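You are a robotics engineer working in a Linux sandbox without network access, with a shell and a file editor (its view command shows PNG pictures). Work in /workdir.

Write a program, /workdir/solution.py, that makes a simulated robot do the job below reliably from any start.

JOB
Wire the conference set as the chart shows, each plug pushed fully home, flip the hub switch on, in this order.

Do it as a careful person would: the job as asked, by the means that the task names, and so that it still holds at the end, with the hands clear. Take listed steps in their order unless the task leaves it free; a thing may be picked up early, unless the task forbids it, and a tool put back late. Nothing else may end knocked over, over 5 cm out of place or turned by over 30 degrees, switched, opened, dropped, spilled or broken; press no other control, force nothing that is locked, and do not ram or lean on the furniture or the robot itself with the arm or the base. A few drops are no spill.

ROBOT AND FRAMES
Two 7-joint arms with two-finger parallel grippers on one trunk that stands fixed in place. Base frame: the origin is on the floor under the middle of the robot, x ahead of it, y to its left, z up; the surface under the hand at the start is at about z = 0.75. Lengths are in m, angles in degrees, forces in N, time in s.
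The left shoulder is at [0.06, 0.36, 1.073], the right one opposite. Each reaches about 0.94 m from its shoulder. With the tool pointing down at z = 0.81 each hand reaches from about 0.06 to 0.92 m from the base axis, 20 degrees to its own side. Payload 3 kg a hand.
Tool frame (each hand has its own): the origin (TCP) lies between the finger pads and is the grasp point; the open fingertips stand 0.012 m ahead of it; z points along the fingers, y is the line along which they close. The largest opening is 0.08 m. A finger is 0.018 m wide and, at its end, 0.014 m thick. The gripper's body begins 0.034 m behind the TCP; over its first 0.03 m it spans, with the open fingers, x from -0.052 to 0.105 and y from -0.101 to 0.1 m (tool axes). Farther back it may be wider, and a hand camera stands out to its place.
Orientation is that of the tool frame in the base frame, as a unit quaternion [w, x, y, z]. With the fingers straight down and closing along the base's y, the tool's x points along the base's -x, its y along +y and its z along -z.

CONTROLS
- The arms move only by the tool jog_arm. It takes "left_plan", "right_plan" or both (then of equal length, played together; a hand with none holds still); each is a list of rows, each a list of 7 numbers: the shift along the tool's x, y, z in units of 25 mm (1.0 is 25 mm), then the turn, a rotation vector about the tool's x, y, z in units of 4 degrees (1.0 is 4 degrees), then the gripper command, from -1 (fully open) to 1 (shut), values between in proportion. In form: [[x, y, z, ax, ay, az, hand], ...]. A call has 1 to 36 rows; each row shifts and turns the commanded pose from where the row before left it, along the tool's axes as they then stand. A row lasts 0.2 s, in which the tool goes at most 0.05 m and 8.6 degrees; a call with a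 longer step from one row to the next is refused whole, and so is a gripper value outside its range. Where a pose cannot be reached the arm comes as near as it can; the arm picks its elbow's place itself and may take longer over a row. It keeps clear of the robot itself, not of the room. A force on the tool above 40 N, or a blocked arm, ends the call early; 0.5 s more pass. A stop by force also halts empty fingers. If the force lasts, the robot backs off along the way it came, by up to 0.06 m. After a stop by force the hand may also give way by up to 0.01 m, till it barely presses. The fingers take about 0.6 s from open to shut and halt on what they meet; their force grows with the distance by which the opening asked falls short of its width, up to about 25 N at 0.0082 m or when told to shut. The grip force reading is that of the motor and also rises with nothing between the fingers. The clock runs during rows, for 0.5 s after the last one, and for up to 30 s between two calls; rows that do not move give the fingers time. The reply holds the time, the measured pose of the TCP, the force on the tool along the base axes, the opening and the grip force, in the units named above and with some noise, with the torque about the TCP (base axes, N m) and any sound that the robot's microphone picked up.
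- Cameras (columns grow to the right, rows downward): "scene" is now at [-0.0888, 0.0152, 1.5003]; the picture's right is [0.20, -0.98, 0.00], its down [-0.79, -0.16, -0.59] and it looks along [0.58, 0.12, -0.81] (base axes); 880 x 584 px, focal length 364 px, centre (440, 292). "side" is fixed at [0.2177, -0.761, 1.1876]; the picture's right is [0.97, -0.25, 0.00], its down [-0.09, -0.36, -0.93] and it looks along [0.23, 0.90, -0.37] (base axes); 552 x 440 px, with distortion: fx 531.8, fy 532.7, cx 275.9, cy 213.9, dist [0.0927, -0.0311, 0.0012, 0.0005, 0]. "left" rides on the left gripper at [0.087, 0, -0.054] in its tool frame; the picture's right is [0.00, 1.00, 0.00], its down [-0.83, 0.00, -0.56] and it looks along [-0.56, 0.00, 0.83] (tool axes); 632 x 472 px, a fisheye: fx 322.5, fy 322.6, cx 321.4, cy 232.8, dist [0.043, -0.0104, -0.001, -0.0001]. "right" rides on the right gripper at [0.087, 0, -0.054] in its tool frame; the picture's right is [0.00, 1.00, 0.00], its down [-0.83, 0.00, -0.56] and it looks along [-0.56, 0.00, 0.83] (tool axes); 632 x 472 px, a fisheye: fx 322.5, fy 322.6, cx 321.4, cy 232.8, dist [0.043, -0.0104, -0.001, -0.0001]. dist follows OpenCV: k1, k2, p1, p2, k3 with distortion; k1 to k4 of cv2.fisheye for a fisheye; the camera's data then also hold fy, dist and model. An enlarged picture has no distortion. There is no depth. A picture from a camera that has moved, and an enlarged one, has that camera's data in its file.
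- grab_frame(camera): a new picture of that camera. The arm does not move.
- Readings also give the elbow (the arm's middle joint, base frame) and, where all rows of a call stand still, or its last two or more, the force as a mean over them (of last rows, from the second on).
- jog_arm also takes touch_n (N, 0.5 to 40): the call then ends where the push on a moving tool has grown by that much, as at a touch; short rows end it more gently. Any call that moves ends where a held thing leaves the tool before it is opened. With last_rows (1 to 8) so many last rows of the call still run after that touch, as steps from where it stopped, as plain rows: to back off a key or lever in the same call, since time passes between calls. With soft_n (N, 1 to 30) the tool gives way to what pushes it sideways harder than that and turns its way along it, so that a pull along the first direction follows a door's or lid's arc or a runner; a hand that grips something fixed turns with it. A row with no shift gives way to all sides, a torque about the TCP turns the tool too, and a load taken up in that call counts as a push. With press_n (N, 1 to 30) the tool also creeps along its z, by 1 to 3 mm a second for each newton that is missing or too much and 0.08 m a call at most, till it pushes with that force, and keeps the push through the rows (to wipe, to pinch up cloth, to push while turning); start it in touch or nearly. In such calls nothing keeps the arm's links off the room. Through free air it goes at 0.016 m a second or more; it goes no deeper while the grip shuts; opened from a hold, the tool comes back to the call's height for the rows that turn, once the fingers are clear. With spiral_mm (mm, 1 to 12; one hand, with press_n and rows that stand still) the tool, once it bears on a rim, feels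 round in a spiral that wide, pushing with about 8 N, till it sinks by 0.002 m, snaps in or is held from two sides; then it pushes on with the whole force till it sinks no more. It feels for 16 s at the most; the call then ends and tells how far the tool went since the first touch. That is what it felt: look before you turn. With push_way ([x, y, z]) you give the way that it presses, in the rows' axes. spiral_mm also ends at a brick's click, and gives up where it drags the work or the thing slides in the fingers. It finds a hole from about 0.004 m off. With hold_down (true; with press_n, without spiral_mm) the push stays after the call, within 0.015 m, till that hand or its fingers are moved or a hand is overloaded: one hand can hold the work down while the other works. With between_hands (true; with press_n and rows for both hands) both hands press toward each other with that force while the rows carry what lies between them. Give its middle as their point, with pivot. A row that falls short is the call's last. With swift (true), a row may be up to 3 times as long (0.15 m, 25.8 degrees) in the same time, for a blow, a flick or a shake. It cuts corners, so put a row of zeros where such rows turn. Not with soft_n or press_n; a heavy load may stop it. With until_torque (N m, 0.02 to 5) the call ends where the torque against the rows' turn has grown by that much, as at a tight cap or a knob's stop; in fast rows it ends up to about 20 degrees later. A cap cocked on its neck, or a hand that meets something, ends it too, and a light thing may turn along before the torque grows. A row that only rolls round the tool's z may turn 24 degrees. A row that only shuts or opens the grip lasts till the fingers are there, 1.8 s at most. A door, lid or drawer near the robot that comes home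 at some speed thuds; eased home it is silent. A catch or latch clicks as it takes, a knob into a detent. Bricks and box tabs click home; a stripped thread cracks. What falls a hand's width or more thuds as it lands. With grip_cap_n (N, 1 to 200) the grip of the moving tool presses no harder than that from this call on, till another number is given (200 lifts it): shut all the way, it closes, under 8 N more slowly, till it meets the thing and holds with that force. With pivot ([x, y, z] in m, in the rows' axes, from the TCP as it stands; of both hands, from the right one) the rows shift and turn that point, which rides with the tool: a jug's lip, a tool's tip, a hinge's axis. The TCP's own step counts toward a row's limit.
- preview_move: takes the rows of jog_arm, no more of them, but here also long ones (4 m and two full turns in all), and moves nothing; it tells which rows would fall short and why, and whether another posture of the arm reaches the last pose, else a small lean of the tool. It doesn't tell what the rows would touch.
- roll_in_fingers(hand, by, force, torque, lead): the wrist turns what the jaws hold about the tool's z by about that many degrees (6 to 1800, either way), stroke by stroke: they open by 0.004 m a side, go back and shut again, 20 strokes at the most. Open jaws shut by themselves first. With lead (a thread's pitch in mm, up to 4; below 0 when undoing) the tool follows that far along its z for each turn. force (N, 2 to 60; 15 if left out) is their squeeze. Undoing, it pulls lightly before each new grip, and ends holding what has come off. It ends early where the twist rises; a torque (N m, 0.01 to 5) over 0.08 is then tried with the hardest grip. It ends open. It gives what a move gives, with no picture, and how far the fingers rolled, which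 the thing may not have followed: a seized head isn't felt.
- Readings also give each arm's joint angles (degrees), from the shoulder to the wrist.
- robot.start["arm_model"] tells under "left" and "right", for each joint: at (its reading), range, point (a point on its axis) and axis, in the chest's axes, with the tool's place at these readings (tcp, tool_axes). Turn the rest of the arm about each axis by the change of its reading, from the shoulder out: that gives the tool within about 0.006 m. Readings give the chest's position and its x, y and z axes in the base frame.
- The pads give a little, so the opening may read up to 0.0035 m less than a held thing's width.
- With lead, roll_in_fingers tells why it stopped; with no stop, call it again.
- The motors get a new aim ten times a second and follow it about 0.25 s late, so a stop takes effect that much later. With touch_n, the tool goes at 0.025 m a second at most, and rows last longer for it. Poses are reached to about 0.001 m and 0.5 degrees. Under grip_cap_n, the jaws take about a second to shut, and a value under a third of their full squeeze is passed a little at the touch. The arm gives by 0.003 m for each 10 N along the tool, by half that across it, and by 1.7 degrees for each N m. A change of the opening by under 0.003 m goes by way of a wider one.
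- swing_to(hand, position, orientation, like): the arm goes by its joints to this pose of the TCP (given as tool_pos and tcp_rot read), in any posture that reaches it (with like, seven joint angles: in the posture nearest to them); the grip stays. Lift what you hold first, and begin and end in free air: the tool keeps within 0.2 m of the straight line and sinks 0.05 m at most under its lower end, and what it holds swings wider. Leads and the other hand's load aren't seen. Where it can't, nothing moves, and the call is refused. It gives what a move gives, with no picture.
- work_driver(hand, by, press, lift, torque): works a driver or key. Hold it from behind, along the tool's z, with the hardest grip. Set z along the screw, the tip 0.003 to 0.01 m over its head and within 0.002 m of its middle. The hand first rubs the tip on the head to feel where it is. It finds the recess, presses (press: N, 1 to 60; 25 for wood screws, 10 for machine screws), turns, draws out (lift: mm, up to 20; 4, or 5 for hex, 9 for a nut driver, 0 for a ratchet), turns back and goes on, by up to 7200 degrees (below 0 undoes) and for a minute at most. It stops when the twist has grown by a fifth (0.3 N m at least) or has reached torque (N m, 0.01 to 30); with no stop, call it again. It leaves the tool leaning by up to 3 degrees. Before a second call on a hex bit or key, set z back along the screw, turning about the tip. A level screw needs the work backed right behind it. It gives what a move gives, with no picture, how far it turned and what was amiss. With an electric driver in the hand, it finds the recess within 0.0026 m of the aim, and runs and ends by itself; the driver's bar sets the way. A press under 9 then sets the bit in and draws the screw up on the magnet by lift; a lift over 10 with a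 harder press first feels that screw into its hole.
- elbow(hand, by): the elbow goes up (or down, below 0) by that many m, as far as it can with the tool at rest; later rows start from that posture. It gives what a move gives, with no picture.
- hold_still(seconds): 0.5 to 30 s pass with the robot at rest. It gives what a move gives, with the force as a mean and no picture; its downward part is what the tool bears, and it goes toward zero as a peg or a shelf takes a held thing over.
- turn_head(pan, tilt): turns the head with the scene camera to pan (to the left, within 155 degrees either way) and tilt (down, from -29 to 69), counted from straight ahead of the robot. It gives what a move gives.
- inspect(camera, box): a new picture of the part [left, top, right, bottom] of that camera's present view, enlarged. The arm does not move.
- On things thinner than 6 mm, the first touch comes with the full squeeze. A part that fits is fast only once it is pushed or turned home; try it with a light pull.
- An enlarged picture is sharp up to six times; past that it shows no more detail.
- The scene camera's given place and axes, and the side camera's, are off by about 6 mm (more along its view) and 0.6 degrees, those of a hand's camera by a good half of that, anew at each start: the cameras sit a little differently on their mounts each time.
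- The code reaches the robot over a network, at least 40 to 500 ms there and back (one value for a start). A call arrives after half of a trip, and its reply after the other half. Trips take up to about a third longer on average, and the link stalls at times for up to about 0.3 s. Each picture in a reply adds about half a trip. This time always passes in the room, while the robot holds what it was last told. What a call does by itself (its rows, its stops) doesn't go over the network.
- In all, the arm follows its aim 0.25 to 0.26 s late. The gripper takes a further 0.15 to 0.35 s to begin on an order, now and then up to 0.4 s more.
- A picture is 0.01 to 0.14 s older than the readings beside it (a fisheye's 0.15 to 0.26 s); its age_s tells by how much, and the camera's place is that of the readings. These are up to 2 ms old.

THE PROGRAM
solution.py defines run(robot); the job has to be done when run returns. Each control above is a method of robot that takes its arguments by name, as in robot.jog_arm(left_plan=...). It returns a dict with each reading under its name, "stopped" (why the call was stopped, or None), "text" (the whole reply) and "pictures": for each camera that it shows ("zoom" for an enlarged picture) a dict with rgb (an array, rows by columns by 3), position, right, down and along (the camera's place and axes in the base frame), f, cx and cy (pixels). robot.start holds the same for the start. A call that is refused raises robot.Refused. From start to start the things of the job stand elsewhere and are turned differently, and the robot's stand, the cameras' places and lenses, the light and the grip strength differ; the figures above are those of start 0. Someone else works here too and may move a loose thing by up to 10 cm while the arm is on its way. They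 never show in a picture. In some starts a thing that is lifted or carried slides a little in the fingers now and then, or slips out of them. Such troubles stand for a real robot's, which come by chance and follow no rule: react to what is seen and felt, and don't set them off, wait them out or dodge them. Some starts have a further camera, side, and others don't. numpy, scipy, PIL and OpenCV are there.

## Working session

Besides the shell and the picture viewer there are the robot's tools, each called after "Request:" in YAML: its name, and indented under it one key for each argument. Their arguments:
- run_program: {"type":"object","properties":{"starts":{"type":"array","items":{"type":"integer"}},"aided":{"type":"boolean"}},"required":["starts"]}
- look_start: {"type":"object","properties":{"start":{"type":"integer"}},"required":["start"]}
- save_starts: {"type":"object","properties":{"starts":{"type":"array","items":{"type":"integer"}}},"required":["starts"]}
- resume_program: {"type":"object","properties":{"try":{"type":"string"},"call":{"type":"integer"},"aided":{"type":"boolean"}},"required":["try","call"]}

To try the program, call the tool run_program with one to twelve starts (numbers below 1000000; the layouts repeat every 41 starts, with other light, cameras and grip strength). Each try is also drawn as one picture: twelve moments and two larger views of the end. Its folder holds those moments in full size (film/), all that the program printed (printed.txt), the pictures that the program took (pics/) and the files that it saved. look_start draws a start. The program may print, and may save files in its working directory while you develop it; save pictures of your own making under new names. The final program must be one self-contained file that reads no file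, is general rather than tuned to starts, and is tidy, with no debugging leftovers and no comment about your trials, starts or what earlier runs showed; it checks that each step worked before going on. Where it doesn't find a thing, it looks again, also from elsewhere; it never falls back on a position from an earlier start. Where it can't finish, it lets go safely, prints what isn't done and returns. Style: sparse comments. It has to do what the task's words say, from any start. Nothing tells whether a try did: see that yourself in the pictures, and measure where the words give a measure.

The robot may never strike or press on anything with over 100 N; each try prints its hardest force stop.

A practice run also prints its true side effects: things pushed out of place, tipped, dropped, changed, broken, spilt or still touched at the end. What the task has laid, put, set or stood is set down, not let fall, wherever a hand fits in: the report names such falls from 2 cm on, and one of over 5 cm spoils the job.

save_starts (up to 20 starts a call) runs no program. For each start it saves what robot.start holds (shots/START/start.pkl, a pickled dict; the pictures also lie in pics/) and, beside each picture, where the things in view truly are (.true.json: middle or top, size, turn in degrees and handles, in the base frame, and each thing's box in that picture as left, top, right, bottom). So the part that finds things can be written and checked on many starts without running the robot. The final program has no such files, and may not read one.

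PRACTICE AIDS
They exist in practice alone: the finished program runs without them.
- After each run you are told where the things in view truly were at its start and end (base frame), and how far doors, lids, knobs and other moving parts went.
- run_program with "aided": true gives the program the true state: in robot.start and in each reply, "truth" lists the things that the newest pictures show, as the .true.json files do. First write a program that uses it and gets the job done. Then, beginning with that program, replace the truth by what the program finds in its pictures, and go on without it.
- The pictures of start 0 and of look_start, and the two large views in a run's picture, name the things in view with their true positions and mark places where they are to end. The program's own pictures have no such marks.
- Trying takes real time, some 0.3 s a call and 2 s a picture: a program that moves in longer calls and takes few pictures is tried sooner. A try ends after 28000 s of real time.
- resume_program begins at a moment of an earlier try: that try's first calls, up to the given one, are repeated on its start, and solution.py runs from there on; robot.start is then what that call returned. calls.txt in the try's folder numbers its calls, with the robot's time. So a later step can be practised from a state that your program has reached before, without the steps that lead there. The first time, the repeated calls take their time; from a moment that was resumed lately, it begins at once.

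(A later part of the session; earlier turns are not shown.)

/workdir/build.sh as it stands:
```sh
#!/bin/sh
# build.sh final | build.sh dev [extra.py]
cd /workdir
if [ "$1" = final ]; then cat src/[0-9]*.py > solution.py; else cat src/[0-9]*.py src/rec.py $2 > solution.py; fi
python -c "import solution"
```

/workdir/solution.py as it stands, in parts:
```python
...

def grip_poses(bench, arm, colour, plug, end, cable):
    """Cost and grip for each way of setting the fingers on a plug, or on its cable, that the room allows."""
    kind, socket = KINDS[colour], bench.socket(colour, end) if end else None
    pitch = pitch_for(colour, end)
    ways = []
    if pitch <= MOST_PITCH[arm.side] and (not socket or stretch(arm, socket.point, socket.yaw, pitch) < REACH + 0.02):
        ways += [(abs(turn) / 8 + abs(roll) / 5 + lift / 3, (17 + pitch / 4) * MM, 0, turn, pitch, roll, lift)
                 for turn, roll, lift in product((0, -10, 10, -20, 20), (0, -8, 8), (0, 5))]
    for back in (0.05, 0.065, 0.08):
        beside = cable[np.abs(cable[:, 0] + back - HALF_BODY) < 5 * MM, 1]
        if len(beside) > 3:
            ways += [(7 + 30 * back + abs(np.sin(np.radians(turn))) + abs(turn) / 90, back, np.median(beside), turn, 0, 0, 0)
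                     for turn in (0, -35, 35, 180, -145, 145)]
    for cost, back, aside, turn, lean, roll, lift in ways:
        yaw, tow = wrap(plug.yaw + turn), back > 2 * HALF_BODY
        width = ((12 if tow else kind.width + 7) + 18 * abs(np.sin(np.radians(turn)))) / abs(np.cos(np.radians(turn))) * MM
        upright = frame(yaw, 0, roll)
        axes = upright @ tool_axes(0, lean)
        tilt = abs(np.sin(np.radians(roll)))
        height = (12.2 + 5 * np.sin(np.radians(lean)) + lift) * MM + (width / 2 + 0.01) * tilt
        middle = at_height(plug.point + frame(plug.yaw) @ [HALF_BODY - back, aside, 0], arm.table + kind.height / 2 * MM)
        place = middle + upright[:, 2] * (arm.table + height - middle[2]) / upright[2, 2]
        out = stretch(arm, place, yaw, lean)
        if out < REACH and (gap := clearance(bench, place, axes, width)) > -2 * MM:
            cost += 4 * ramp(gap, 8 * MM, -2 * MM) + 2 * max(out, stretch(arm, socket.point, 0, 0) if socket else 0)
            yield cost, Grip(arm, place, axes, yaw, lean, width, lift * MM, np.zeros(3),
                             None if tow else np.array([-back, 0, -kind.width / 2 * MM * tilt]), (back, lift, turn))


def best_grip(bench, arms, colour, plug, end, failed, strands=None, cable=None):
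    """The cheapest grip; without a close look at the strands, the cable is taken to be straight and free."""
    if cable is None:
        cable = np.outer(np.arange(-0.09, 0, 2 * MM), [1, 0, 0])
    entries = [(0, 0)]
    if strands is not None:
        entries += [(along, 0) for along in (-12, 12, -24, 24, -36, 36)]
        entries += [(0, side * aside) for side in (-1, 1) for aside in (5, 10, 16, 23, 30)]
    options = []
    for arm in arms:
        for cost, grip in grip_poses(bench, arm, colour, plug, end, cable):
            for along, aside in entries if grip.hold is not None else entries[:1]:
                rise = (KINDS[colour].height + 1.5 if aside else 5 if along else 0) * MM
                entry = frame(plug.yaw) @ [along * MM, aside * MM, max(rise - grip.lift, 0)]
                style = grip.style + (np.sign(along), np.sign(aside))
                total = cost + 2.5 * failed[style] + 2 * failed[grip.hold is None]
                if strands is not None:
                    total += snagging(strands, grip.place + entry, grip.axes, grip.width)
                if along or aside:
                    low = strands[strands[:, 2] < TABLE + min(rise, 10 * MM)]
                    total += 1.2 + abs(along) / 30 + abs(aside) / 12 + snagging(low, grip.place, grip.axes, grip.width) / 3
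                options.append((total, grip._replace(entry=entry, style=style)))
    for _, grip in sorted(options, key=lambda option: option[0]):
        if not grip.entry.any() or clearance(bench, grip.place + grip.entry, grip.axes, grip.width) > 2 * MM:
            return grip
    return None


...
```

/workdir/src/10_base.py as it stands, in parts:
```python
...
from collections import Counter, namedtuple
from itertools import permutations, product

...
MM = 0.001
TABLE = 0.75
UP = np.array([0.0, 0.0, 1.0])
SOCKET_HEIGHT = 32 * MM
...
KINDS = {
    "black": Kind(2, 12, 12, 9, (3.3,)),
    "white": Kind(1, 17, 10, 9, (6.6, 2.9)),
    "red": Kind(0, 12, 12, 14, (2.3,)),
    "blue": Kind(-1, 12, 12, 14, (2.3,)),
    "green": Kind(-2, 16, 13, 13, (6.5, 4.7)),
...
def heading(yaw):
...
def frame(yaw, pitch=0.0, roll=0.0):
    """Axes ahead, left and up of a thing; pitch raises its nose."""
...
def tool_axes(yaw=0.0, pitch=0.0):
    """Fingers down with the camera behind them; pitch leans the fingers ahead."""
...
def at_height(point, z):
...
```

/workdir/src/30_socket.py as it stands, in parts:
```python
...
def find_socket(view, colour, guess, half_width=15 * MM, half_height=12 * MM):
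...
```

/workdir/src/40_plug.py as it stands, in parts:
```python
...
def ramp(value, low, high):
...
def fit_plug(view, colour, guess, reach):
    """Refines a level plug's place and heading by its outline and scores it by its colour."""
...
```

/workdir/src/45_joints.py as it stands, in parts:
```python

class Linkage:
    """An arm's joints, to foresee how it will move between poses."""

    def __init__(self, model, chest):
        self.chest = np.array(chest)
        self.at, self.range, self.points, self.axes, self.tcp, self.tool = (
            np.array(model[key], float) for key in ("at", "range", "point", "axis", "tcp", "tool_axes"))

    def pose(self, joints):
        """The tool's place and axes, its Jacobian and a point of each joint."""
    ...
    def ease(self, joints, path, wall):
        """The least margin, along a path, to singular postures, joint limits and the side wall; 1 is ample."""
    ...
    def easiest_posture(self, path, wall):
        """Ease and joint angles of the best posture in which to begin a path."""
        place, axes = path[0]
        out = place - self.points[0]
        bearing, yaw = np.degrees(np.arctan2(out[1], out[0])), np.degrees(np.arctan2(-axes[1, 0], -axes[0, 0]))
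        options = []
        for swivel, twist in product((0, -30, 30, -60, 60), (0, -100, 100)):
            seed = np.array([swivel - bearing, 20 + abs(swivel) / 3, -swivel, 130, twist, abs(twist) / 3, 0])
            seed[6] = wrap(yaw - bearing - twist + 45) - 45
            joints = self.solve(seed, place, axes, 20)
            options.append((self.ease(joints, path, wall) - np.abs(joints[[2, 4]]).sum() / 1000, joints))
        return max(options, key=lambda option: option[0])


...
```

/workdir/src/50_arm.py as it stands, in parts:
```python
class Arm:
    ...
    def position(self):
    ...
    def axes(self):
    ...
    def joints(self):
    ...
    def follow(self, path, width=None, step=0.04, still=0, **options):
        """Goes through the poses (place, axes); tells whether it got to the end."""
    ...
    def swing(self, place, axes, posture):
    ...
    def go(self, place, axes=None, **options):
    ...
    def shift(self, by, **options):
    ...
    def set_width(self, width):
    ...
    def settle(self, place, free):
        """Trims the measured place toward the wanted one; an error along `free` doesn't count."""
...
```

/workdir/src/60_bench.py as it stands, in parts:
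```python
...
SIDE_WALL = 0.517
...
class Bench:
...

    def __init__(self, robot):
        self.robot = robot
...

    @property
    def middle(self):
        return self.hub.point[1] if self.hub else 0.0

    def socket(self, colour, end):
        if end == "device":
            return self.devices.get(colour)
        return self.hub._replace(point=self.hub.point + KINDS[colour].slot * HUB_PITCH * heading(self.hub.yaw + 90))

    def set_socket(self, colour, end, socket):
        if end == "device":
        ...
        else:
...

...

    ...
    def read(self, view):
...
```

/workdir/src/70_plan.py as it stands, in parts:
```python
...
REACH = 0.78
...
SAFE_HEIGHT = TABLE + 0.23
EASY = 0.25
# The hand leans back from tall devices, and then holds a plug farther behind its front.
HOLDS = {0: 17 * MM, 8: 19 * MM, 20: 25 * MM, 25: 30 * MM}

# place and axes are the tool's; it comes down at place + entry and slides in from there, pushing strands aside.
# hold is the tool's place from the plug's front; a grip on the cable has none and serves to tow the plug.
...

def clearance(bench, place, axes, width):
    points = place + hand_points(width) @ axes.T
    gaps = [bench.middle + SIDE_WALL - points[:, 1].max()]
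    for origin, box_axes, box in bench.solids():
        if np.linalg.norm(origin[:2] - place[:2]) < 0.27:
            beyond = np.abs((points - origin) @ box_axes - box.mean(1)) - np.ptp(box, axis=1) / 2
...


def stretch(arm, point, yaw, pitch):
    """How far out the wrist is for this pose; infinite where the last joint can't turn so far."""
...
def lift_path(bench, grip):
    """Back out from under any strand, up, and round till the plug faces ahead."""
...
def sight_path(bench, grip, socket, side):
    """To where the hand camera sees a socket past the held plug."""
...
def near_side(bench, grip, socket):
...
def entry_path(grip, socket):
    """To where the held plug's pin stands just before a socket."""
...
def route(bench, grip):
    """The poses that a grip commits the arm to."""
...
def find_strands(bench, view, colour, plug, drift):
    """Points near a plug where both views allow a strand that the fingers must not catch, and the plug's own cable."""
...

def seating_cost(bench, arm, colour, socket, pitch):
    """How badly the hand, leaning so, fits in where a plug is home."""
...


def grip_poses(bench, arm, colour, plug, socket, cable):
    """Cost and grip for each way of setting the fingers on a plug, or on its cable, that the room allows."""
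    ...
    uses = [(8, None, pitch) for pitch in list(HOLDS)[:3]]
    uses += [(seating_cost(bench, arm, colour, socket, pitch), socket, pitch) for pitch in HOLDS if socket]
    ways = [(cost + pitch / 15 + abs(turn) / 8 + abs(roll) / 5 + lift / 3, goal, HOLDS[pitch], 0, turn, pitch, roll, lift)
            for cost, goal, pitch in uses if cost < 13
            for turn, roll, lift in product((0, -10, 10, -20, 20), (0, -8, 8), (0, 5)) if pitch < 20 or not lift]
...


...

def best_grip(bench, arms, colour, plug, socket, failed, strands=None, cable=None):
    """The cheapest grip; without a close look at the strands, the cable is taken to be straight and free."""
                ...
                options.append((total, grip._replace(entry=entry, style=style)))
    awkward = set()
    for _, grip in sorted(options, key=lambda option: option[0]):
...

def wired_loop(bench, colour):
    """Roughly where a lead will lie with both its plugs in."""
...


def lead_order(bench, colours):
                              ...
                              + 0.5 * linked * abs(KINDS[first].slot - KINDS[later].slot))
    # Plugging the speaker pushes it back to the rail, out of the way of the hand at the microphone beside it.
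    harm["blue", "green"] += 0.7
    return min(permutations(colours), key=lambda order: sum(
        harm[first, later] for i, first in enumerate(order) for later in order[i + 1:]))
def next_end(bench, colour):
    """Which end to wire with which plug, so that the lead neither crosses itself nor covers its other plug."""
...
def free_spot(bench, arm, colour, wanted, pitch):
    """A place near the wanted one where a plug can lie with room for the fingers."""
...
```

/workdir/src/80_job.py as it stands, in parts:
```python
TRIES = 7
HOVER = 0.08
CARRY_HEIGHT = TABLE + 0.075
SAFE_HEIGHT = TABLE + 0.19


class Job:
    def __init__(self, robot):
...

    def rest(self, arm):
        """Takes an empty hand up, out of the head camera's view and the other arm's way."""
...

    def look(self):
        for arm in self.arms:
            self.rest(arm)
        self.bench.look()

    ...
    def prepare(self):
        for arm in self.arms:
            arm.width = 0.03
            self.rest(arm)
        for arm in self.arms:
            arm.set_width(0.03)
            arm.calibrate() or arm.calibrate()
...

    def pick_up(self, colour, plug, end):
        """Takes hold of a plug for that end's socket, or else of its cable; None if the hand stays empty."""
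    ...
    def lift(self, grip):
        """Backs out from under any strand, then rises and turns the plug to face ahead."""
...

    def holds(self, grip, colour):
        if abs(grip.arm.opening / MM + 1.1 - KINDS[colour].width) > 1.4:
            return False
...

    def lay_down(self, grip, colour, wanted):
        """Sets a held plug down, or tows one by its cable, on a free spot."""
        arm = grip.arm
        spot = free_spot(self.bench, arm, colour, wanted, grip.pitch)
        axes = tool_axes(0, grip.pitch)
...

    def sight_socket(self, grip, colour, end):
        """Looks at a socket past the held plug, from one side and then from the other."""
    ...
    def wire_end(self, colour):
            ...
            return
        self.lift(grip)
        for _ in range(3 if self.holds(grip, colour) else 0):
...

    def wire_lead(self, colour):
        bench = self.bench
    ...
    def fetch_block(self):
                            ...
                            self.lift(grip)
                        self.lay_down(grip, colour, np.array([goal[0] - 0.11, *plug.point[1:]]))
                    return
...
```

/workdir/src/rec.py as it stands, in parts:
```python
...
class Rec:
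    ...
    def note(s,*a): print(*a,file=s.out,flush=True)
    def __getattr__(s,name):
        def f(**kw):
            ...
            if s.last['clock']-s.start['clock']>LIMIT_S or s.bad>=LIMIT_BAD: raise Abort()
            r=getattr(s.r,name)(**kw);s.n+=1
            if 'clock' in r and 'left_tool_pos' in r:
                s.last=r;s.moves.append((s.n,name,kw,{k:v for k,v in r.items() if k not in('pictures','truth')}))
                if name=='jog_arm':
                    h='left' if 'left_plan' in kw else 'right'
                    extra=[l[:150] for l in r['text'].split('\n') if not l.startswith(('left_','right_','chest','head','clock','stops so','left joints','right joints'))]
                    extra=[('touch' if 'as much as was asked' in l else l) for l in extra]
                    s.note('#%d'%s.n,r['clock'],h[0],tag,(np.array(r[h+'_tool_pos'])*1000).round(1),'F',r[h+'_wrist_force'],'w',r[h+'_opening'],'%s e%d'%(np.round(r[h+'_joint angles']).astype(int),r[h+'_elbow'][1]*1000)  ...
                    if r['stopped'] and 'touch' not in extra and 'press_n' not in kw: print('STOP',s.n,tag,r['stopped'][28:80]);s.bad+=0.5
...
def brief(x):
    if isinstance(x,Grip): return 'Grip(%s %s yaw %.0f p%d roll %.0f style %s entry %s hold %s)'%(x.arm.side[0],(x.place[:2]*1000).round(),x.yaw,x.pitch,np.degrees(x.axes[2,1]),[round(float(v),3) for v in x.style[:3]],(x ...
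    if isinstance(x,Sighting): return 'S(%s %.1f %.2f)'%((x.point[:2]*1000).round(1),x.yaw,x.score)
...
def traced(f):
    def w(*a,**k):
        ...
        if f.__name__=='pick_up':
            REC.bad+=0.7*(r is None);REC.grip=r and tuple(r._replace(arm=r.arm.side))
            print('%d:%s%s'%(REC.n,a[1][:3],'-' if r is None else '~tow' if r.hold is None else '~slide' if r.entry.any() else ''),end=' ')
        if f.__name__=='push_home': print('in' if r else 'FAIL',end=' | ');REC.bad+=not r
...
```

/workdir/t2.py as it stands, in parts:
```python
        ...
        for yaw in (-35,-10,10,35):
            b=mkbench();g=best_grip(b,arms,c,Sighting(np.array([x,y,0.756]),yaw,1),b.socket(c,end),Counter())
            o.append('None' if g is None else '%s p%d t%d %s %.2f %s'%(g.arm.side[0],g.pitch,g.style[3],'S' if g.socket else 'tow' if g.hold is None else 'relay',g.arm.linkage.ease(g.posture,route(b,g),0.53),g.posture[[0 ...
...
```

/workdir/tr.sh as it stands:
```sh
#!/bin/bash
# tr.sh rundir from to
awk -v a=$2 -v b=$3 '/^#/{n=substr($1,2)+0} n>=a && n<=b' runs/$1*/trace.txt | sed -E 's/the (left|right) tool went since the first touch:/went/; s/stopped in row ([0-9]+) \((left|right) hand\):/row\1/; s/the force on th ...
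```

```bash
cd /workdir && cat > ed.py <<'E'
def sub(f,a,b,c=1):
    s=open(f).read();assert a in s,(f,a);open(f,'w').write(s.replace(a,b,c))
def between(f,a,b,new):
    s=open(f).read();i=s.index(a);j=s.index(b,i) if b else len(s);open(f,'w').write(s[:i]+new+s[j:])
E
python - <<'E'
from ed import *
f='src/45_joints.py'
sub(f,'''options.append((self.ease(joints, path, wall) - np.abs(joints[[2, 4]]).sum() / 1000, joints))
        return max(options, key=lambda option: option[0])''','''ease = self.ease(joints, path, wall)
            strain = 5 * max(0.7 - ease, 0) + np.abs(joints[[2, 4]]).sum() / 120
            options.append((strain if ease > EASY else np.inf, joints))
        return min(options, key=lambda option: option[0])''')
sub(f,'"""Ease and joint angles','"""Strain and joint angles')
sub(f,'\nclass Linkage','\nEASY = 0.25\n\n\nclass Linkage')
f='src/70_plan.py'
sub(f,'EASY = 0.25\n','')
between(f,'    awkward = set()','def wired_loop','''    postures, best, least = {}, None, np.inf
    for cost, grip in sorted(options, key=lambda option: option[0]):
        if cost > least:
            break
        if grip.entry.any() and clearance(bench, grip.place + grip.entry, grip.axes, grip.width) < 2 * MM:
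            continue
        key = grip.arm.side, grip.socket is None, grip.pitch, grip.style[3]
        if key not in postures:
            postures[key] = grip.arm.linkage.easiest_posture(route(bench, grip), bench.wall)
        strain, posture = postures[key]
        if cost + strain < least:
            best, least = grip._replace(posture=posture), cost + strain
    return best


''')
between(f,'def seating_cost','def grip_poses','''def seating_cost(bench, arm, colour, end, pitch):
    """How badly the hand, leaning so, fits in once the plug is home and has pushed the device back to the rail."""
    socket, pushed = bench.socket(colour, end), copy(bench)
    socket, pushed.devices = socket._replace(point=np.r_[bench.rear, socket.point[1:]]), dict(bench.devices)
    pushed.set_socket(colour, end, socket)
    seat = socket.point - HOLDS[pitch] * heading(socket.yaw) + 9 * MM * UP
    out = stretch(arm, seat, socket.yaw, pitch)
    own, others = (clearance(pushed, seat, tool_axes(socket.yaw, pitch), KINDS[colour].width * MM, near)
                   for near in (0.05, 0.27))
    return 2 * out + 5 * ramp(others, 2 * MM, -20 * MM) if out < REACH and own > MM else np.inf


''')
sub(f,'def clearance(bench, place, axes, width):','def clearance(bench, place, axes, width, near=0.27):')
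sub(f,'place[:2]) < 0.27:','place[:2]) < near:')
sub(f,'def grip_poses(bench, arm, colour, plug, socket, cable)','def grip_poses(bench, arm, colour, plug, end, cable)')
sub(f,'(seating_cost(bench, arm, colour, socket, pitch), socket, pitch) for pitch in HOLDS if socket]','(seating_cost(bench, arm, colour, end, pitch), bench.socket(colour, end), pitch) for pitch in HOLDS if end]')
sub(f,'in uses if cost < 13','in uses if cost < np.inf')
sub(f,'def best_grip(bench, arms, colour, plug, socket,','def best_grip(bench, arms, colour, plug, end,')
sub(f,'grip_poses(bench, arm, colour, plug, socket, cable):','grip_poses(bench, arm, colour, plug, end, cable):')
sub(f,'bench.middle + SIDE_WALL','bench.wall',99)
between(f,'    # Plugging the speaker','    return min(permutations','''    # Plugging a tall device pushes it back to the rail, out of the way of the hand at its neighbours.
    for first, tall in (("blue", "green"), ("red", "white"), ("black", "white")):
        harm[first, tall] += 40 * (bench.rear - bench.devices.get(tall, bench.hub).point[0])
''')
f='src/10_base.py'
sub(f,'from itertools','from copy import copy\nfrom itertools')
f='src/60_bench.py'
sub(f,'''    def socket(self''','''    @property
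    def wall(self):
        return self.middle + SIDE_WALL

    @property
    def rear(self):
        """How far ahead the front of a device is when it stands at the rail."""
        return max(socket.point[0] for socket in (self.hub, *self.devices.values()))

    def socket(self''')
f='src/80_job.py'
between(f,'TRIES = 7','class Job','''TRIES = 7
HOVER = 0.08
REST_POSTURE = np.array([0, -30, 0, 127, 0, 84, 0])


''')
between(f,'    def rest(','    def look(self)','''    def rise(self, arm):
        if arm.aim[2] < SAFE_HEIGHT - 0.01:
            arm.go(at_height(arm.aim, SAFE_HEIGHT), step=0.048)

    def rest(self, arm):
        """Takes an empty hand up, out of the head camera's view and the other arm's way."""
        place = np.array([0.45, self.bench.middle + 0.35 * arm.sign, 1.22])
        if np.linalg.norm(arm.aim - place) > 0.03:
            self.rise(arm)
            arm.swing(place, tool_axes(), REST_POSTURE)

''')
sub(f,'''            arm.width = 0.03
            self.rest(arm)
        for arm in self.arms:
''','''            self.rest(arm)
''')
between(f,'    def pick_up(','    def holds(','''    def hover(self, grip):
        """Brings the empty hand over a grip, in a posture that suits all that follows."""
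        arm, path = grip.arm, route(self.bench, grip)
        here = [(arm.aim, arm.aim_axes), (grip.place + HOVER * UP, grip.axes)]
        if arm.aim[2] > SAFE_HEIGHT or arm.linkage.ease(arm.joints, here + path[1:], self.bench.wall) < EASY:
            self.rise(arm)
            return arm.swing(*path[0], grip.posture) and arm.follow(here[1:], width=grip.width, step=0.048, still=1)
        return True

    def pick_up(self, colour, plug, end):
        """Takes hold of a plug, if it can for that end's socket, or else of its cable; None if the hand stays empty."""
        grip = best_grip(self.bench, self.arms, colour, plug, end, self.failed)
        if grip is None or not self.hover(grip):
            return None
        arm, kind = grip.arm, KINDS[colour]
        guess = plug._replace(point=at_height(plug.point, arm.table + kind.height / 2 * MM))
        view = arm.look(guess.point - 0.012 * heading(plug.yaw), 0.075)
        plug = fit_plug(view, colour, guess, 12 * MM)
        if plug.score < 0.45:
            return None
        grip = best_grip(self.bench, [arm], colour, plug, end, self.failed,
                         *find_strands(self.bench, view, colour, plug, plug.point - guess.point))
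        if grip is None:
            return None
        self.failed.update([grip.style, (grip.socket is None, grip.hold is None)])
        if self.hover(grip) and self.set_fingers(grip):
            arm.set_width(0)
            if grip.hold is None and 2 * MM < arm.opening < 5.5 * MM:
                return grip
            if grip.hold is not None and abs(arm.opening / MM + 1.1 - kind.width) < 1.4:
                raised = arm.position[2] - grip.place[2] - (arm.table + kind.height / 2 * MM - guess.point[2])
                return grip._replace(place=arm.position, hold=grip.hold + raised * UP)
            arm.set_width(grip.width)
        arm.shift(0.04 * UP, step=0.02)
        return None

    def set_fingers(self, grip):
        """Brings the open fingers down around a plug; tells whether they got low enough."""
        arm = grip.arm
        start = grip.place + grip.entry
        above = at_height(start, grip.place[2] + (0.035 if grip.entry.any() else 0.016 - grip.lift))
        if not arm.follow([(at_height(start, grip.place[2] + 0.05), grip.axes), (above, grip.axes)], grip.width, 0.02):
            return False
        arm.settle(above, UP)
        if grip.entry.any():
            end = at_height(grip.place, start[2])
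            if not arm.follow([(start, grip.axes), (end, grip.axes)], step=0.005, touch_n=5):
                return False
            arm.settle(end, UP)
        feel = not (arm.felt_table or grip.lift or grip.pitch > 10 or abs(grip.axes[2, 1]) > 0.01)
        heights = np.r_[4, 3, 2, np.arange(1.2, -5 if feel else 1, -0.8)] * MM + grip.place[2]
        touched = not arm.follow([(at_height(arm.aim, z), grip.axes) for z in heights], step=0.003, touch_n=3)
        short = arm.position[2] - grip.place[2] + grip.lift
        if touched:
            if feel and abs(short) < 2.5 * MM:
                arm.table, arm.felt_table = arm.table + short, True
            arm.shift(MM * UP)
        return short < 7 * MM - grip.pitch * MM / 6

''')
between(f,'    def sight_socket(','    def wire_lead(','''    def sight_socket(self, grip, end):
        """Looks at a socket past the held plug, from one side and then from the other."""
        arm, guess = grip.arm, self.bench.socket(grip.colour, end)
        guess = guess._replace(point=at_height(guess.point, arm.table + SOCKET_HEIGHT))
        side = near_side(self.bench, grip, guess)
        for side, radius in ((side, 0.06), (-side, 0.08)):
            if not arm.follow(sight_path(self.bench, grip, guess, side), step=0.025, still=1):
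                break
            if socket := find_socket(arm.look(guess.point, radius), grip.colour, guess, radius / 3, radius / 3):
                self.bench.set_socket(grip.colour, end, socket)
                return socket
        return None

    def push_home(self, grip, socket):
        """Pushes the plug into its socket, feeling for it if need be; it is home once it snaps in."""
        arm, way, path = grip.arm, heading(socket.yaw), entry_path(grip, socket)
        pin, snaps = KINDS[grip.colour].pin * MM, arm.snaps
        if arm.follow(path, step=0.02, still=1):
            arm.settle(path[-1][0], way)
            arm.shift((pin + 0.02 + self.bench.rear - socket.point[0]) * way, step=0.002, touch_n=16)
            for _ in range(2):
                if arm.snaps == snaps:
                    arm.follow([], still=3, press_n=16, spiral_mm=6, push_way=(arm.aim_axes.T @ way).tolist())
        if arm.snaps == snaps:
            arm.shift(-(pin + 0.008) * way, step=0.005)
            arm.shift(0.04 * UP - 0.01 * way, step=0.02)
        return arm.snaps > snaps

    def let_go(self, grip, socket):
        arm, way = grip.arm, heading(socket.yaw)
        arm.set_width((KINDS[grip.colour].width + 7) * MM)
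        path = [arm.aim + 0.03 * UP - 0.008 * way, arm.aim + 0.06 * UP - 0.03 * way, at_height(arm.aim - 0.06 * way, SAFE_HEIGHT)]
        arm.follow([(place, arm.aim_axes) for place in path], step=0.03)

    def wire_end(self, colour):
        bench = self.bench
        end, plug = next_end(bench, colour)
        grip = self.pick_up(colour, plug, end)
        if grip is None:
            return
        arm, toward = grip.arm, np.clip(bench.socket(colour, end).point[1] - plug.point[1], -0.04, 0.04)
        if grip.hold is None:
            self.lay_down(grip, plug.point + [-0.05, toward, 0])
            return
        arm.follow(lift_path(bench, grip), step=0.02, still=1)
        for _ in range(2 if grip.socket and self.holds(grip) else 0):
            socket = self.sight_socket(grip, end)
            if socket is None or not self.holds(grip):
                break
            if self.push_home(grip, socket):
                bench.set_socket(colour, end, socket._replace(
                    point=at_height(arm.position - frame(socket.yaw) @ grip.hold, socket.point[2])))
                bench.plugged.add((colour, end))
                self.failed.clear()
                self.let_go(grip, socket)
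                return
        if arm.opening > 2 * MM:
            self.lay_down(grip, np.array([0.48, arm.position[1] + toward * (grip.socket is None), TABLE]))

''')
sub(f,'''def holds(self, grip, colour):
        if abs(grip.arm.opening / MM + 1.1 - KINDS[colour].width)''','''def holds(self, grip):
        if abs(grip.arm.opening / MM + 1.1 - KINDS[grip.colour].width)''')
sub(f,'def lay_down(self, grip, colour, wanted)','def lay_down(self, grip, wanted)')
sub(f,'free_spot(self.bench, arm, colour, wanted','free_spot(self.bench, arm, grip.colour, wanted')
sub(f,'self.lift(grip)','grip.arm.follow(lift_path(bench, grip), step=0.02)')
sub(f,'self.lay_down(grip, colour, np','self.lay_down(grip, np')
f='src/rec.py'
sub(f,"""if name=='jog_arm':
                    h='left' if 'left_plan' in kw else 'right'""","""if name in('jog_arm','swing_to'):
                    h=kw.get('hand') or ('left' if 'left_plan' in kw else 'right')""")
sub(f,"if tag in('rest','sight_socket','lift','') or 'press_n' in kw else '',*extra)","if tag in('rest','sight_socket','hover','wire_end','') or 'press_n' in kw else '',np.round(kw['like']).astype(int) if tag=='hover' and 'like' in kw else '',*extra)")
sub(f,"x.yaw,x.pitch,np.degrees(x.axes[2,1]),[round(float(v),3) for v in x.style[:3]]","np.degrees(np.arctan2(-x.axes[0,1],x.axes[1,1])),x.pitch,np.degrees(x.axes[2,1]),[round(float(v),3) for v in x.style[:4]]")
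sub(f,"'~tow' if r.hold is None else","'~tow' if r.hold is None else '~relay' if r.socket is None else")
sub(f,"            r=getattr(s.r,name)(**kw);s.n+=1","            try: r=getattr(s.r,name)(**kw);s.n+=1\n            except s.Refused as e: s.note('   > refused',name,e);print('REFUSED',s.n,name,str(e)[:100]);raise")
E
sed -i 's/b.socket(c,end),Counter/end,Counter/; s/x=0.58/x=0.59/' t2.py; python t2.py | sed 's/  */ /g'; grep -n "self.bench.middle + SIDE\|SAFE_HEIGHT" src/80_job.py
```

```text
green | device | 0.4 | -0.35 | l p25 t0 S 0.42 [ 70 -4 -18 37] | l p25 t0 S 0.42 [ 74 -7 -21 51] | l p25 t0 S 0.42 [ 75 -6 -22 67] | r p25 t10 S 0.25 [-53 49 73 66] | 3.0s
green | device | 0.4 | -0.25 | l p25 t0 S 0.82 [ 66 -4 -22 27] | l p25 t0 S 0.82 [ 73 -9 -26 40] | l p25 t0 S 0.82 [ 73 -7 -26 53] | l p25 t0 S 0.82 [ 97 -39 0 67] | 1.9s
green | device | 0.4 | -0.15 | l p25 t0 S 0.82 [ 58 -1 -26 20] | l p25 t0 S 0.81 [ 62 -3 -35 34] | l p25 t0 S 0.71 [ 69 -7 -32 45] | r p25 t0 S 0.76 [-20 63 77 42] | 1.9s
green | device | 0.44 | -0.35 | r p25 t0 S 0.62 [ 134 -110 61 40] | r p25 t0 S 0.49 [ 50 -58 -77 46] | r p25 t0 S 0.49 [-47 59 77 45] | r p25 t0 S 0.52 [-55 54 75 57] | 2.3s
green | device | 0.44 | -0.25 | l p25 t0 S 0.82 [ 60 -1 -21 28] | l p25 t0 S 0.82 [ 70 -9 -25 40] | l p25 t0 S 0.82 [ 70 -7 -25 53] | r p25 t0 S 0.79 [-42 62 81 55] | 1.9s
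green | device | 0.44 | -0.15 | l p25 t0 S 0.82 [ 55 -1 -22 20] | l p25 t0 S 0.82 [ 66 -9 -31 32] | l p25 t0 S 0.81 [ 62 -3 -32 45] | l p25 t0 S 0.74 [ 84 -26 -17 58] | 2.1s
green | device | 0.5 | -0.35 | r p25 t0 S 0.73 [ 120 -103 61 36] | r p25 t0 S 0.54 [ 59 -64 -74 37] | r p25 t0 S 0.60 [-57 65 75 37] | r p25 t0 S 0.72 [-118 104 -61 35] | 2.2s
green | device | 0.5 | -0.25 | l p25 t0 S 0.82 [ 56 -1 -16 29] | l p25 t0 S 0.82 [ 64 -8 -22 41] | l p25 t0 S 0.82 [ 65 -7 -24 54] | l p25 t0 S 0.71 [ 64 -4 -23 73] | 2.3s
green | device | 0.5 | -0.15 | l p25 t0 S 0.82 [ 49 0 -17 21] | l p25 t0 S 0.82 [ 60 -9 -27 32] | l p25 t0 S 0.82 [ 62 -9 -28 44] | l p25 t0 S 0.82 [ 78 -25 -15 58] | 2.2s
white | device | 0.4 | -0.2 | l p20 t0 S 0.55 [ 64 -4 -15 29] | l p20 t0 S 0.55 [ 84 -23 -14 38] | l p20 t0 S 0.93 [127 -79 46 59] | l p20 t0 S 0.55 [ 97 -38 -1 60] | 2.1s
white | device | 0.4 | -0.05 | l p20 t0 S 0.54 [ 67 -16 -17 21] | l p20 t0 S 0.90 [145 -92 52 41] | l p20 t0 S 0.79 [143 -91 47 48] | l p20 t0 S 0.52 [ 89 -33 -22 50] | 2.1s
white | device | 0.4 | 0.1 | l p20 t0 S 0.50 [-20 65 65 38] | l p25 t0 S 0.41 [ 3 44 15 16] | l p25 t0 S 0.44 [-5 54 8 25] | l p20 t0 S 0.51 [ 159 -112 19 41] | 3.1s
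white | device | 0.52 | -0.2 | l p20 t0 S 0.55 [ 47 5 -14 33] | l p20 t0 S 0.55 [ 62 -10 -14 40] | l p20 t0 S 0.55 [ 71 -20 -10 49] | l p20 t0 S 0.72 [101 -74 43 73] | 2.2s
white | device | 0.52 | -0.05 | l p20 t0 S 0.55 [ 28 13 -11 23] | l p20 t0 S 0.55 [ 63 -20 -16 29] | l p20 t0 S 0.90 [119 -82 50 49] | l p20 t0 S 0.68 [116 -82 44 59] | 2.2s
white | device | 0.52 | 0.1 | l p20 t0 S 0.55 [-10 40 14 19] | l p20 t0 S 0.55 [ 47 -18 -21 22] | l p20 t0 S 0.77 [126 -92 52 40] | l p20 t0 S 0.63 [122 -91 46 49] | 2.0s
green | hub | 0.4 | -0.3 | r p0 t0 S 0.62 [15 -5 -4 47] | r p0 t0 S 0.61 [ 9 2 1 47] | r p0 t0 S 0.61 [14 -5 -3 47] | l p0 t0 S 1.00 [63 0 0 67] | 2.2s
green | hub | 0.52 | -0.3 | r p0 t10 S 1.00 [ 9 -2 0 46] | r p0 t0 S 1.00 [ 7 0 0 46] | r p0 t0 S 1.00 [ 7 1 0 46] | r p8 t0 S 0.92 [ 5 1 7 36] | 1.5s
blue | device | 0.4 | 0.3 | r p8 t0 S 1.00 [ 83 -28 12 70] | r p8 t0 S 1.00 [ 56 12 -17 64] | r p8 t0 S 1.00 [ 56 11 -15 60] | r p8 t0 S 1.00 [ 56 10 -11 55] | 2.8s
blue | device | 0.4 | 0.1 | r p8 t0 S 1.00 [63 -7 -9 51] | r p8 t0 S 1.00 [ 45 10 -12 46] | r p8 t0 S 1.00 [ 47 8 -10 42] | r p8 t0 S 1.00 [55 -1 -4 39] | 1.4s
blue | device | 0.52 | 0.3 | l p8 t10 S 0.93 [ 9 -3 3 35] | l p8 t0 S 1.00 [ 7 1 1 35] | l p8 t0 S 1.00 [ 6 3 -3 35] | r p20 t0 S 0.91 [ 46 14 -23 45] | 2.0s
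blue | device | 0.52 | 0.1 | l p20 t0 S 0.73 [37 -7 4 19] | r p8 t0 S 1.00 [ 55 -10 -4 49] | r p8 t0 S 1.00 [42 4 -9 46] | r p20 t0 S 1.00 [43 2 -9 26] | 1.8s
16:        if arm.aim[2] < SAFE_HEIGHT - 0.01:
17:            arm.go(at_height(arm.aim, SAFE_HEIGHT), step=0.048)
59:        if arm.aim[2] > SAFE_HEIGHT or arm.linkage.ease(arm.joints, here + path[1:], self.bench.wall) < EASY:
166:        path = [arm.aim + 0.03 * UP - 0.008 * way, arm.aim + 0.06 * UP - 0.03 * way, at_height(arm.aim - 0.06 * way, SAFE_HEIGHT)]
221:            arm.follow([(at_height(above, SAFE_HEIGHT), axes), (above, axes)], width=0.05, still=1)
286:        arm.follow([(at_height(arm.aim, SAFE_HEIGHT), arm.aim_axes), (at_height(goal + [0.15, 0, 0], SAFE_HEIGHT), axes),
287:                    (at_height(goal, SAFE_HEIGHT), axes), (goal + 0.01 * UP, axes)], step=0.015)
```

```bash
cd /workdir && ./build.sh dev
```

```text
(no output)
```

Request:
run_program:
  starts: [43]
  aided: true

```text
start 43: the program crashed; ended at 396 s after 179 calls; force stops 3, the hardest at 62 N; side effects: conf mic b is still touched; picture: runs/012_start43/film.png
truly, at the start (base frame, m): black lead middle [0.344, 0.358, 0.752]; black plug middle [0.477, 0.4, 0.756], turned -88.0 degrees; black plug middle [0.48, 0.328, 0.756], turned -88.0 degrees; white lead middle [0.358, -0.125, 0.752]; white plug middle [0.495, -0.096, 0.755], turned -93.0 degrees; white plug middle [0.491, -0.168, 0.755], turned -93.0 degrees; red lead middle [0.36, 0.027, 0.753]; red plug middle [0.496, 0.067, 0.756], turned -88.0 degrees; red plug middle [0.498, -0.005, 0.756], turned -89.0 degrees; blue lead middle [0.333, 0.114, 0.753]; blue plug middle [0.448, 0.198, 0.756], turned -68.0 degrees; blue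 plug middle [0.473, 0.13, 0.756], turned -68.0 degrees; green lead middle [0.302, -0.367, 0.752]; green plug middle [0.405, -0.27, 0.756], turned -62.0 degrees; green plug middle [0.44, -0.334, 0.756], turned -62.0 degrees; hub switch middle [0.611, -0.038, 0.814], slid to 0.0 (shut 0.0, open 0.012)
truly, at the end (base frame, m): black lead middle [0.344, 0.358, 0.752]; black plug middle [0.477, 0.4, 0.756], turned -88.0 degrees; black plug middle [0.48, 0.328, 0.756], turned -88.0 degrees; white lead middle [0.471, 0.137, 0.767]; white plug middle [0.575, 0.303, 0.782], turned -93.0 degrees; white plug middle [0.57, 0.049, 0.782], turned -83.0 degrees; red lead middle [0.479, 0.049, 0.772]; red plug middle [0.58, 0.195, 0.782], turned -87.0 degrees; red plug middle [0.576, 0.012, 0.782], turned -87.0 degrees; blue lead middle [0.473, -0.01, 0.772]; blue plug middle [0.577, -0.025, 0.782], turned -88.0 degrees; blue plug middle [0.501, -0.109, 0.782], turned -103.0 degrees; green lead middle [0.454, -0.189, 0.764]; green plug middle [0.579, -0.063, 0.782], turned -86.0 degrees; green plug middle [0.58, -0.313, 0.782], turned -93.0 degrees; hub switch middle [0.627, -0.039, 0.814], slid to 0.0 (shut 0.0, open 0.012)
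truly, parts that move: hub switch slides from 0 (shut) to 12 (open) mm: 0 at the start, 0 to 0 on the way, 0 at the end
17:red in | 37:red in | 56:whi in | 76:whi in | 94:gre in | 111:gre in | 132:blu~slide FAIL | STOP 148 lay_down ): the force on the tool passed its limit at 62 N (t
lay_down 161:blu~slide in | STOP 174 hover ): the force on the tool passed its limit at 40 N (t
174:blu- STOP 179 hover ): the force on the tool passed its limit at 40 N (t
179:blu- ABORT
Traceback (most recent call last):
  File "solution.py", line 1404, in run
    pickle.dump(dict(log=REC.log,moves=REC.moves,states=REC.states,mounts={a.side:a.mount for a in job.arms}),open('log.pkl','wb'));print('clock',REC.last['clock'],'calls',REC.n)
    ~~~~~~~~~~~^^^^^^^^^^^^^^^^^^^^^^^^^^^^^^^^^^^^^^^^^^^^^^^^^^^^^^^^^^^^^^^^^^^^^^^^^^^^^^^^^^^^^^^^^^^^^^^^^^^^^^^^^^^^^^^^^^^^
_pickle.PicklingError: Can't pickle <class '<run_path>.Sighting'>: import of module '<run_path>' failed
```

```bash
cd /workdir && python - <<'E'
from ed import *
sub('src/rec.py','tuple(r._replace(arm=r.arm.side))','tuple(r._replace(arm=r.arm.side,socket=r.socket and tuple(r.socket)))')
E
./tr.sh 012 121 179
```

```text
#121 236.3 r push_home [ 563. -311.1 792.9] F [-2.4, -2.4, -0.4] w 0.015 heard: snap touch
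 > push_home True
#122 237.8 r let_go [ 563.8 -308. 792.9] F [-0.6, -0.2, -0.3] w 0.0228 
#123 240.5 r let_go [ 502.9 -308. 979.3] F [0.0, -0.7, 0.0] w 0.0228 
#124 247.3 r rest [ 449.6 -333.2 1220.1] F [-0.2, 0.7, -0.9] w 0.0228 [ 1 -30 2 126 1 84 3] e-357 
 > bench 125 plugged 6 empty 4 [2, 0, 0, 2, 0]
 > lead_order ('blue', 'black')
 > best_grip blue device Grip(r [487. 163.] yaw 2 p8 roll 0 style [0.0, 0.019, 0.0, 0.0] entry [0. 0. 0.] hold [-19. 0. 7.3])
#126 252.2 r hover [486.6 163.6 979.9] F [0.6, -1.4, 0.3] w 0.0228 [ 47 25 6 100 -11 51 57] e-203 [ 48 24 4 100 -10 51 56]
#127 253.8 r hover [486.8 164. 844.3] F [0.2, 0.6, 0.2] w 0.0192 [ 48 37 4 102 -14 37 60] e-167 
 > fit_plug blue S([488.4 162.4] 0.5 0.81)
 > best_grip blue device Grip(r [483. 161.] yaw 0 p8 roll 8 style [0.0, 0.019, 0.0, 0.0] entry [36. 0. 5.] hold [-19. 0. 9.2])
#129 256.8 r set_fingers [519.2 161.2 802.1] F [-0.1, 0.8, 0.4] w 0.0192 
#130 260.7 r set_fingers [483.1 160.9 770.6] F [1.4, -0.8, -0.1] w 0.0192 
#131 262.4 r set_fingers [484.4 160.4 767.3] F [0.5, -0.4, 0.6] w 0.0192 
#132 264.1 r pick_up [484.5 160.4 767.3] F [0.2, -0.3, 0.0] w 0.0111 
 > pick_up blue device Grip(r [484. 160.] yaw 0 p8 roll 8 style [0.0, 0.019, 0.0, 0.0] entry [36. 0. 5.] hold [-19. 0. 10.4])
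#133 266.6 r wire_end [490.3 160.1 825.2] F [-0.4, -0.4, -0.1] w 0.0111 [ 49 39 3 102 -14 35 61] e-160 
 > holds True
#135 270.9 r sight_socket [ 513.4 -108.4 867.5] F [-0.5, 1.1, -0.9] w 0.0111 [ 29 13 0 139 -11 22 39] e-288 
 > find_socket blue S([ 576.3 -155.1] -4.3 0.99)
 > holds True
#138 274.3 r push_home [ 537. -152.1 792.1] F [-0.4, 0.9, 0.1] w 0.0111 
#139 279.6 r push_home [ 570.2 -156.4 791.6] F [-1.0, 1.0, -3.4] w 0.0111 touch
#140 297.0 r push_home [ 573. -160.3 799. ] F [-8.0, 2.6, -2.7] w 0.0111 [ 27 27 -6 129 -13 19 38] e-269 went [0.003, -0.0042, 0.0076]
#141 314.1 r push_home [ 575.8 -165.6 795.5] F [-12.6, 0.1, 1.1] w 0.0111 [ 27 28 -6 129 -14 19 38] e-267 went [0.0028, -0.0053, -0.0035]
#142 316.0 r push_home [ 558.3 -164.8 795.1] F [3.0, 0.4, -1.2] w 0.0111 
#143 317.5 r push_home [ 547.9 -163.5 835. ] F [-0.1, 1.6, -5.5] w 0.0111 
 > push_home False
#144 319.8 r sight_socket [ 515.7 -110.5 868.4] F [-1.0, -2.8, -2.9] w 0.0111 [ 31 13 -2 138 -11 22 39] e-282 
 > find_socket blue None
#146 322.8 r sight_socket [ 515.3 -196.7 871.8] F [-1.3, 4.9, 2.0] w 0.0135 [ 23 8 -3 146 -7 17 26] e-315 heard: snap
 > find_socket blue None
#148 324.8 r lay_down [ 502.2 -195.8 866.7] F [0.0, 0.8, -1.4] w 0.0003 row3 LIMIT 62 N 
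#149 332.8 r lay_down [ 501.5 -197.3 766. ] F [0.0, -1.1, -0.1] w 0.0003 touch
#150 334.3 r lay_down [ 501.5 -197.5 766.1] F [-1.1, -1.9, 0.4] w 0.0187 
#151 336.1 r lay_down [ 501.3 -197.3 846.1] F [0.1, -0.1, -0.8] w 0.019 
 > lay_down None
#152 337.5 r rise [ 501.4 -196.2 981.2] F [1.0, -0.8, 0.0] w 0.019 
#153 339.8 r rest [ 449.2 -333.4 1220.1] F [-0.1, 0.3, 0.2] w 0.019 [ 1 -30 2 127 1 83 3] e-359 
 > bench 154 plugged 6 empty 3 [2, 2, 0, 2, 0]
 > best_grip blue hub Grip(l [459. 218.] yaw 76 p0 roll 0 style [0.0, 0.017, 0.0, 0.0] entry [0. 0. 0.] hold [-17. 0. 6.3])
#155 345.4 l hover [459.6 217.6 980.3] F [0.4, 0.0, 0.0] w 0.0241 [ 17 -14 2 148 1 45 96] e356 [ 20 -14 0 149 0 45 96]
#156 347.0 l hover [459.5 218.8 840.5] F [0.3, 0.2, 0.7] w 0.019 [ 17 7 3 152 -1 21 97] e321 
 > fit_plug blue S([456.8 220.1] 78.5 0.85)
 > best_grip blue hub Grip(l [456. 217.] yaw 78 p0 roll 0 style [0.0, 0.017, 5.0, 0.0] entry [ 7. 35. 0.] hold [-17. 0. 11.3])
#158 349.9 l set_fingers [464.1 252.7 802.1] F [0.1, -0.3, 0.1] w 0.019 
#159 354.0 l set_fingers [456.9 217.3 766.8] F [0.0, 0.8, -0.1] w 0.019 
#160 355.9 l set_fingers [455.7 217.3 767.8] F [-0.1, 0.5, 0.1] w 0.019 
#161 357.4 l pick_up [455.8 217.3 767.7] F [0.1, -0.2, 0.0] w 0.0111 
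 > pick_up blue hub Grip(l [456. 217.] yaw 78 p0 roll 0 style [0.0, 0.017, 5.0, 0.0] entry [ 7. 35. 0.] hold [-17. 0. 11.6])
#162 361.7 l wire_end [463.2 252.2 824.9] F [-0.1, -0.2, -1.5] w 0.0111 [ 3 10 11 153 -6 18 19] e336 
 > holds True
#164 365.8 l sight_socket [520.6 23.4 858.5] F [-1.2, 0.3, -0.5] w 0.0111 [ 21 23 15 123 -10 35 43] e268 
 > find_socket blue S([582.7 -21.9] 0.1 0.99)
 > holds True
#167 369.3 l push_home [546.2 -21.3 793.3] F [-0.4, 0.5, -0.6] w 0.0111 
#168 373.9 l push_home [572.3 -24.1 793.5] F [-0.5, -2.5, -0.6] w 0.0111 heard: snap touch
 > push_home True
#169 375.6 l let_go [572.4 -21.4 793.1] F [-0.8, 0.8, -0.9] w 0.0192 
#170 378.3 l let_go [511.6 -24.4 979.7] F [-0.3, -0.3, -0.3] w 0.0192 
#171 380.6 l rest [ 449.8 363.9 1219.9] F [0.2, 0.5, 0.5] w 0.0192 [ 0 -30 0 127 0 84 0] e360 
 > bench 172 plugged 7 empty 2 [2, 2, 0, 1, 0]
 > best_grip blue device Grip(r [ 533. -120.] yaw 76 p8 roll -8 style [0.0, 0.019, 5.0, 0.0] entry [0. 0. 0.] hold [-19. 0. 14.2])
#173 385.0 r hover [ 532.9 -119.4 979.8] F [0.0, 0.2, 0.0] w 0.019 [ 30 0 -3 137 1 32 -51] e-324 [ 35 0 -8 137 2 32 -51]
#174 386.4 r hover [ 532.5 -118.9 950.3] F [-3.2, -0.8, 2.8] w 0.0188 [ 30 3 -3 138 2 27 -51] e-315 row3 LIMIT 40 N 
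 > pick_up blue device None
#175 387.4 r rise [ 532.9 -118.7 979.7] F [0.8, 0.8, -0.1] w 0.0191 
#176 389.8 r rest [ 450. -336.2 1219.9] F [0.2, 1.1, 0.1] w 0.0191 [ 1 -30 2 127 1 84 3] e-358 
 > bench 177 plugged 7 empty 2 [2, 2, 0, 1, 0]
 > best_grip blue device Grip(r [ 533. -120.] yaw 75 p8 roll -8 style [0.0, 0.019, 5.0, 0.0] entry [0. 0. 0.] hold [-19. 0. 14.2])
#178 394.3 r hover [ 533.5 -118.9 979.5] F [-0.4, -0.2, 1.1] w 0.0191 [ 31 0 -4 137 1 32 -50] e-324 [ 35 0 -8 137 1 32 -50]
#179 395.6 r hover [ 533.6 -119.9 950.3] F [-2.5, -1.7, 5.5] w 0.0188 [ 31 3 -4 138 2 28 -50] e-313 row3 LIMIT 40 N 
 > pick_up blue device None
```

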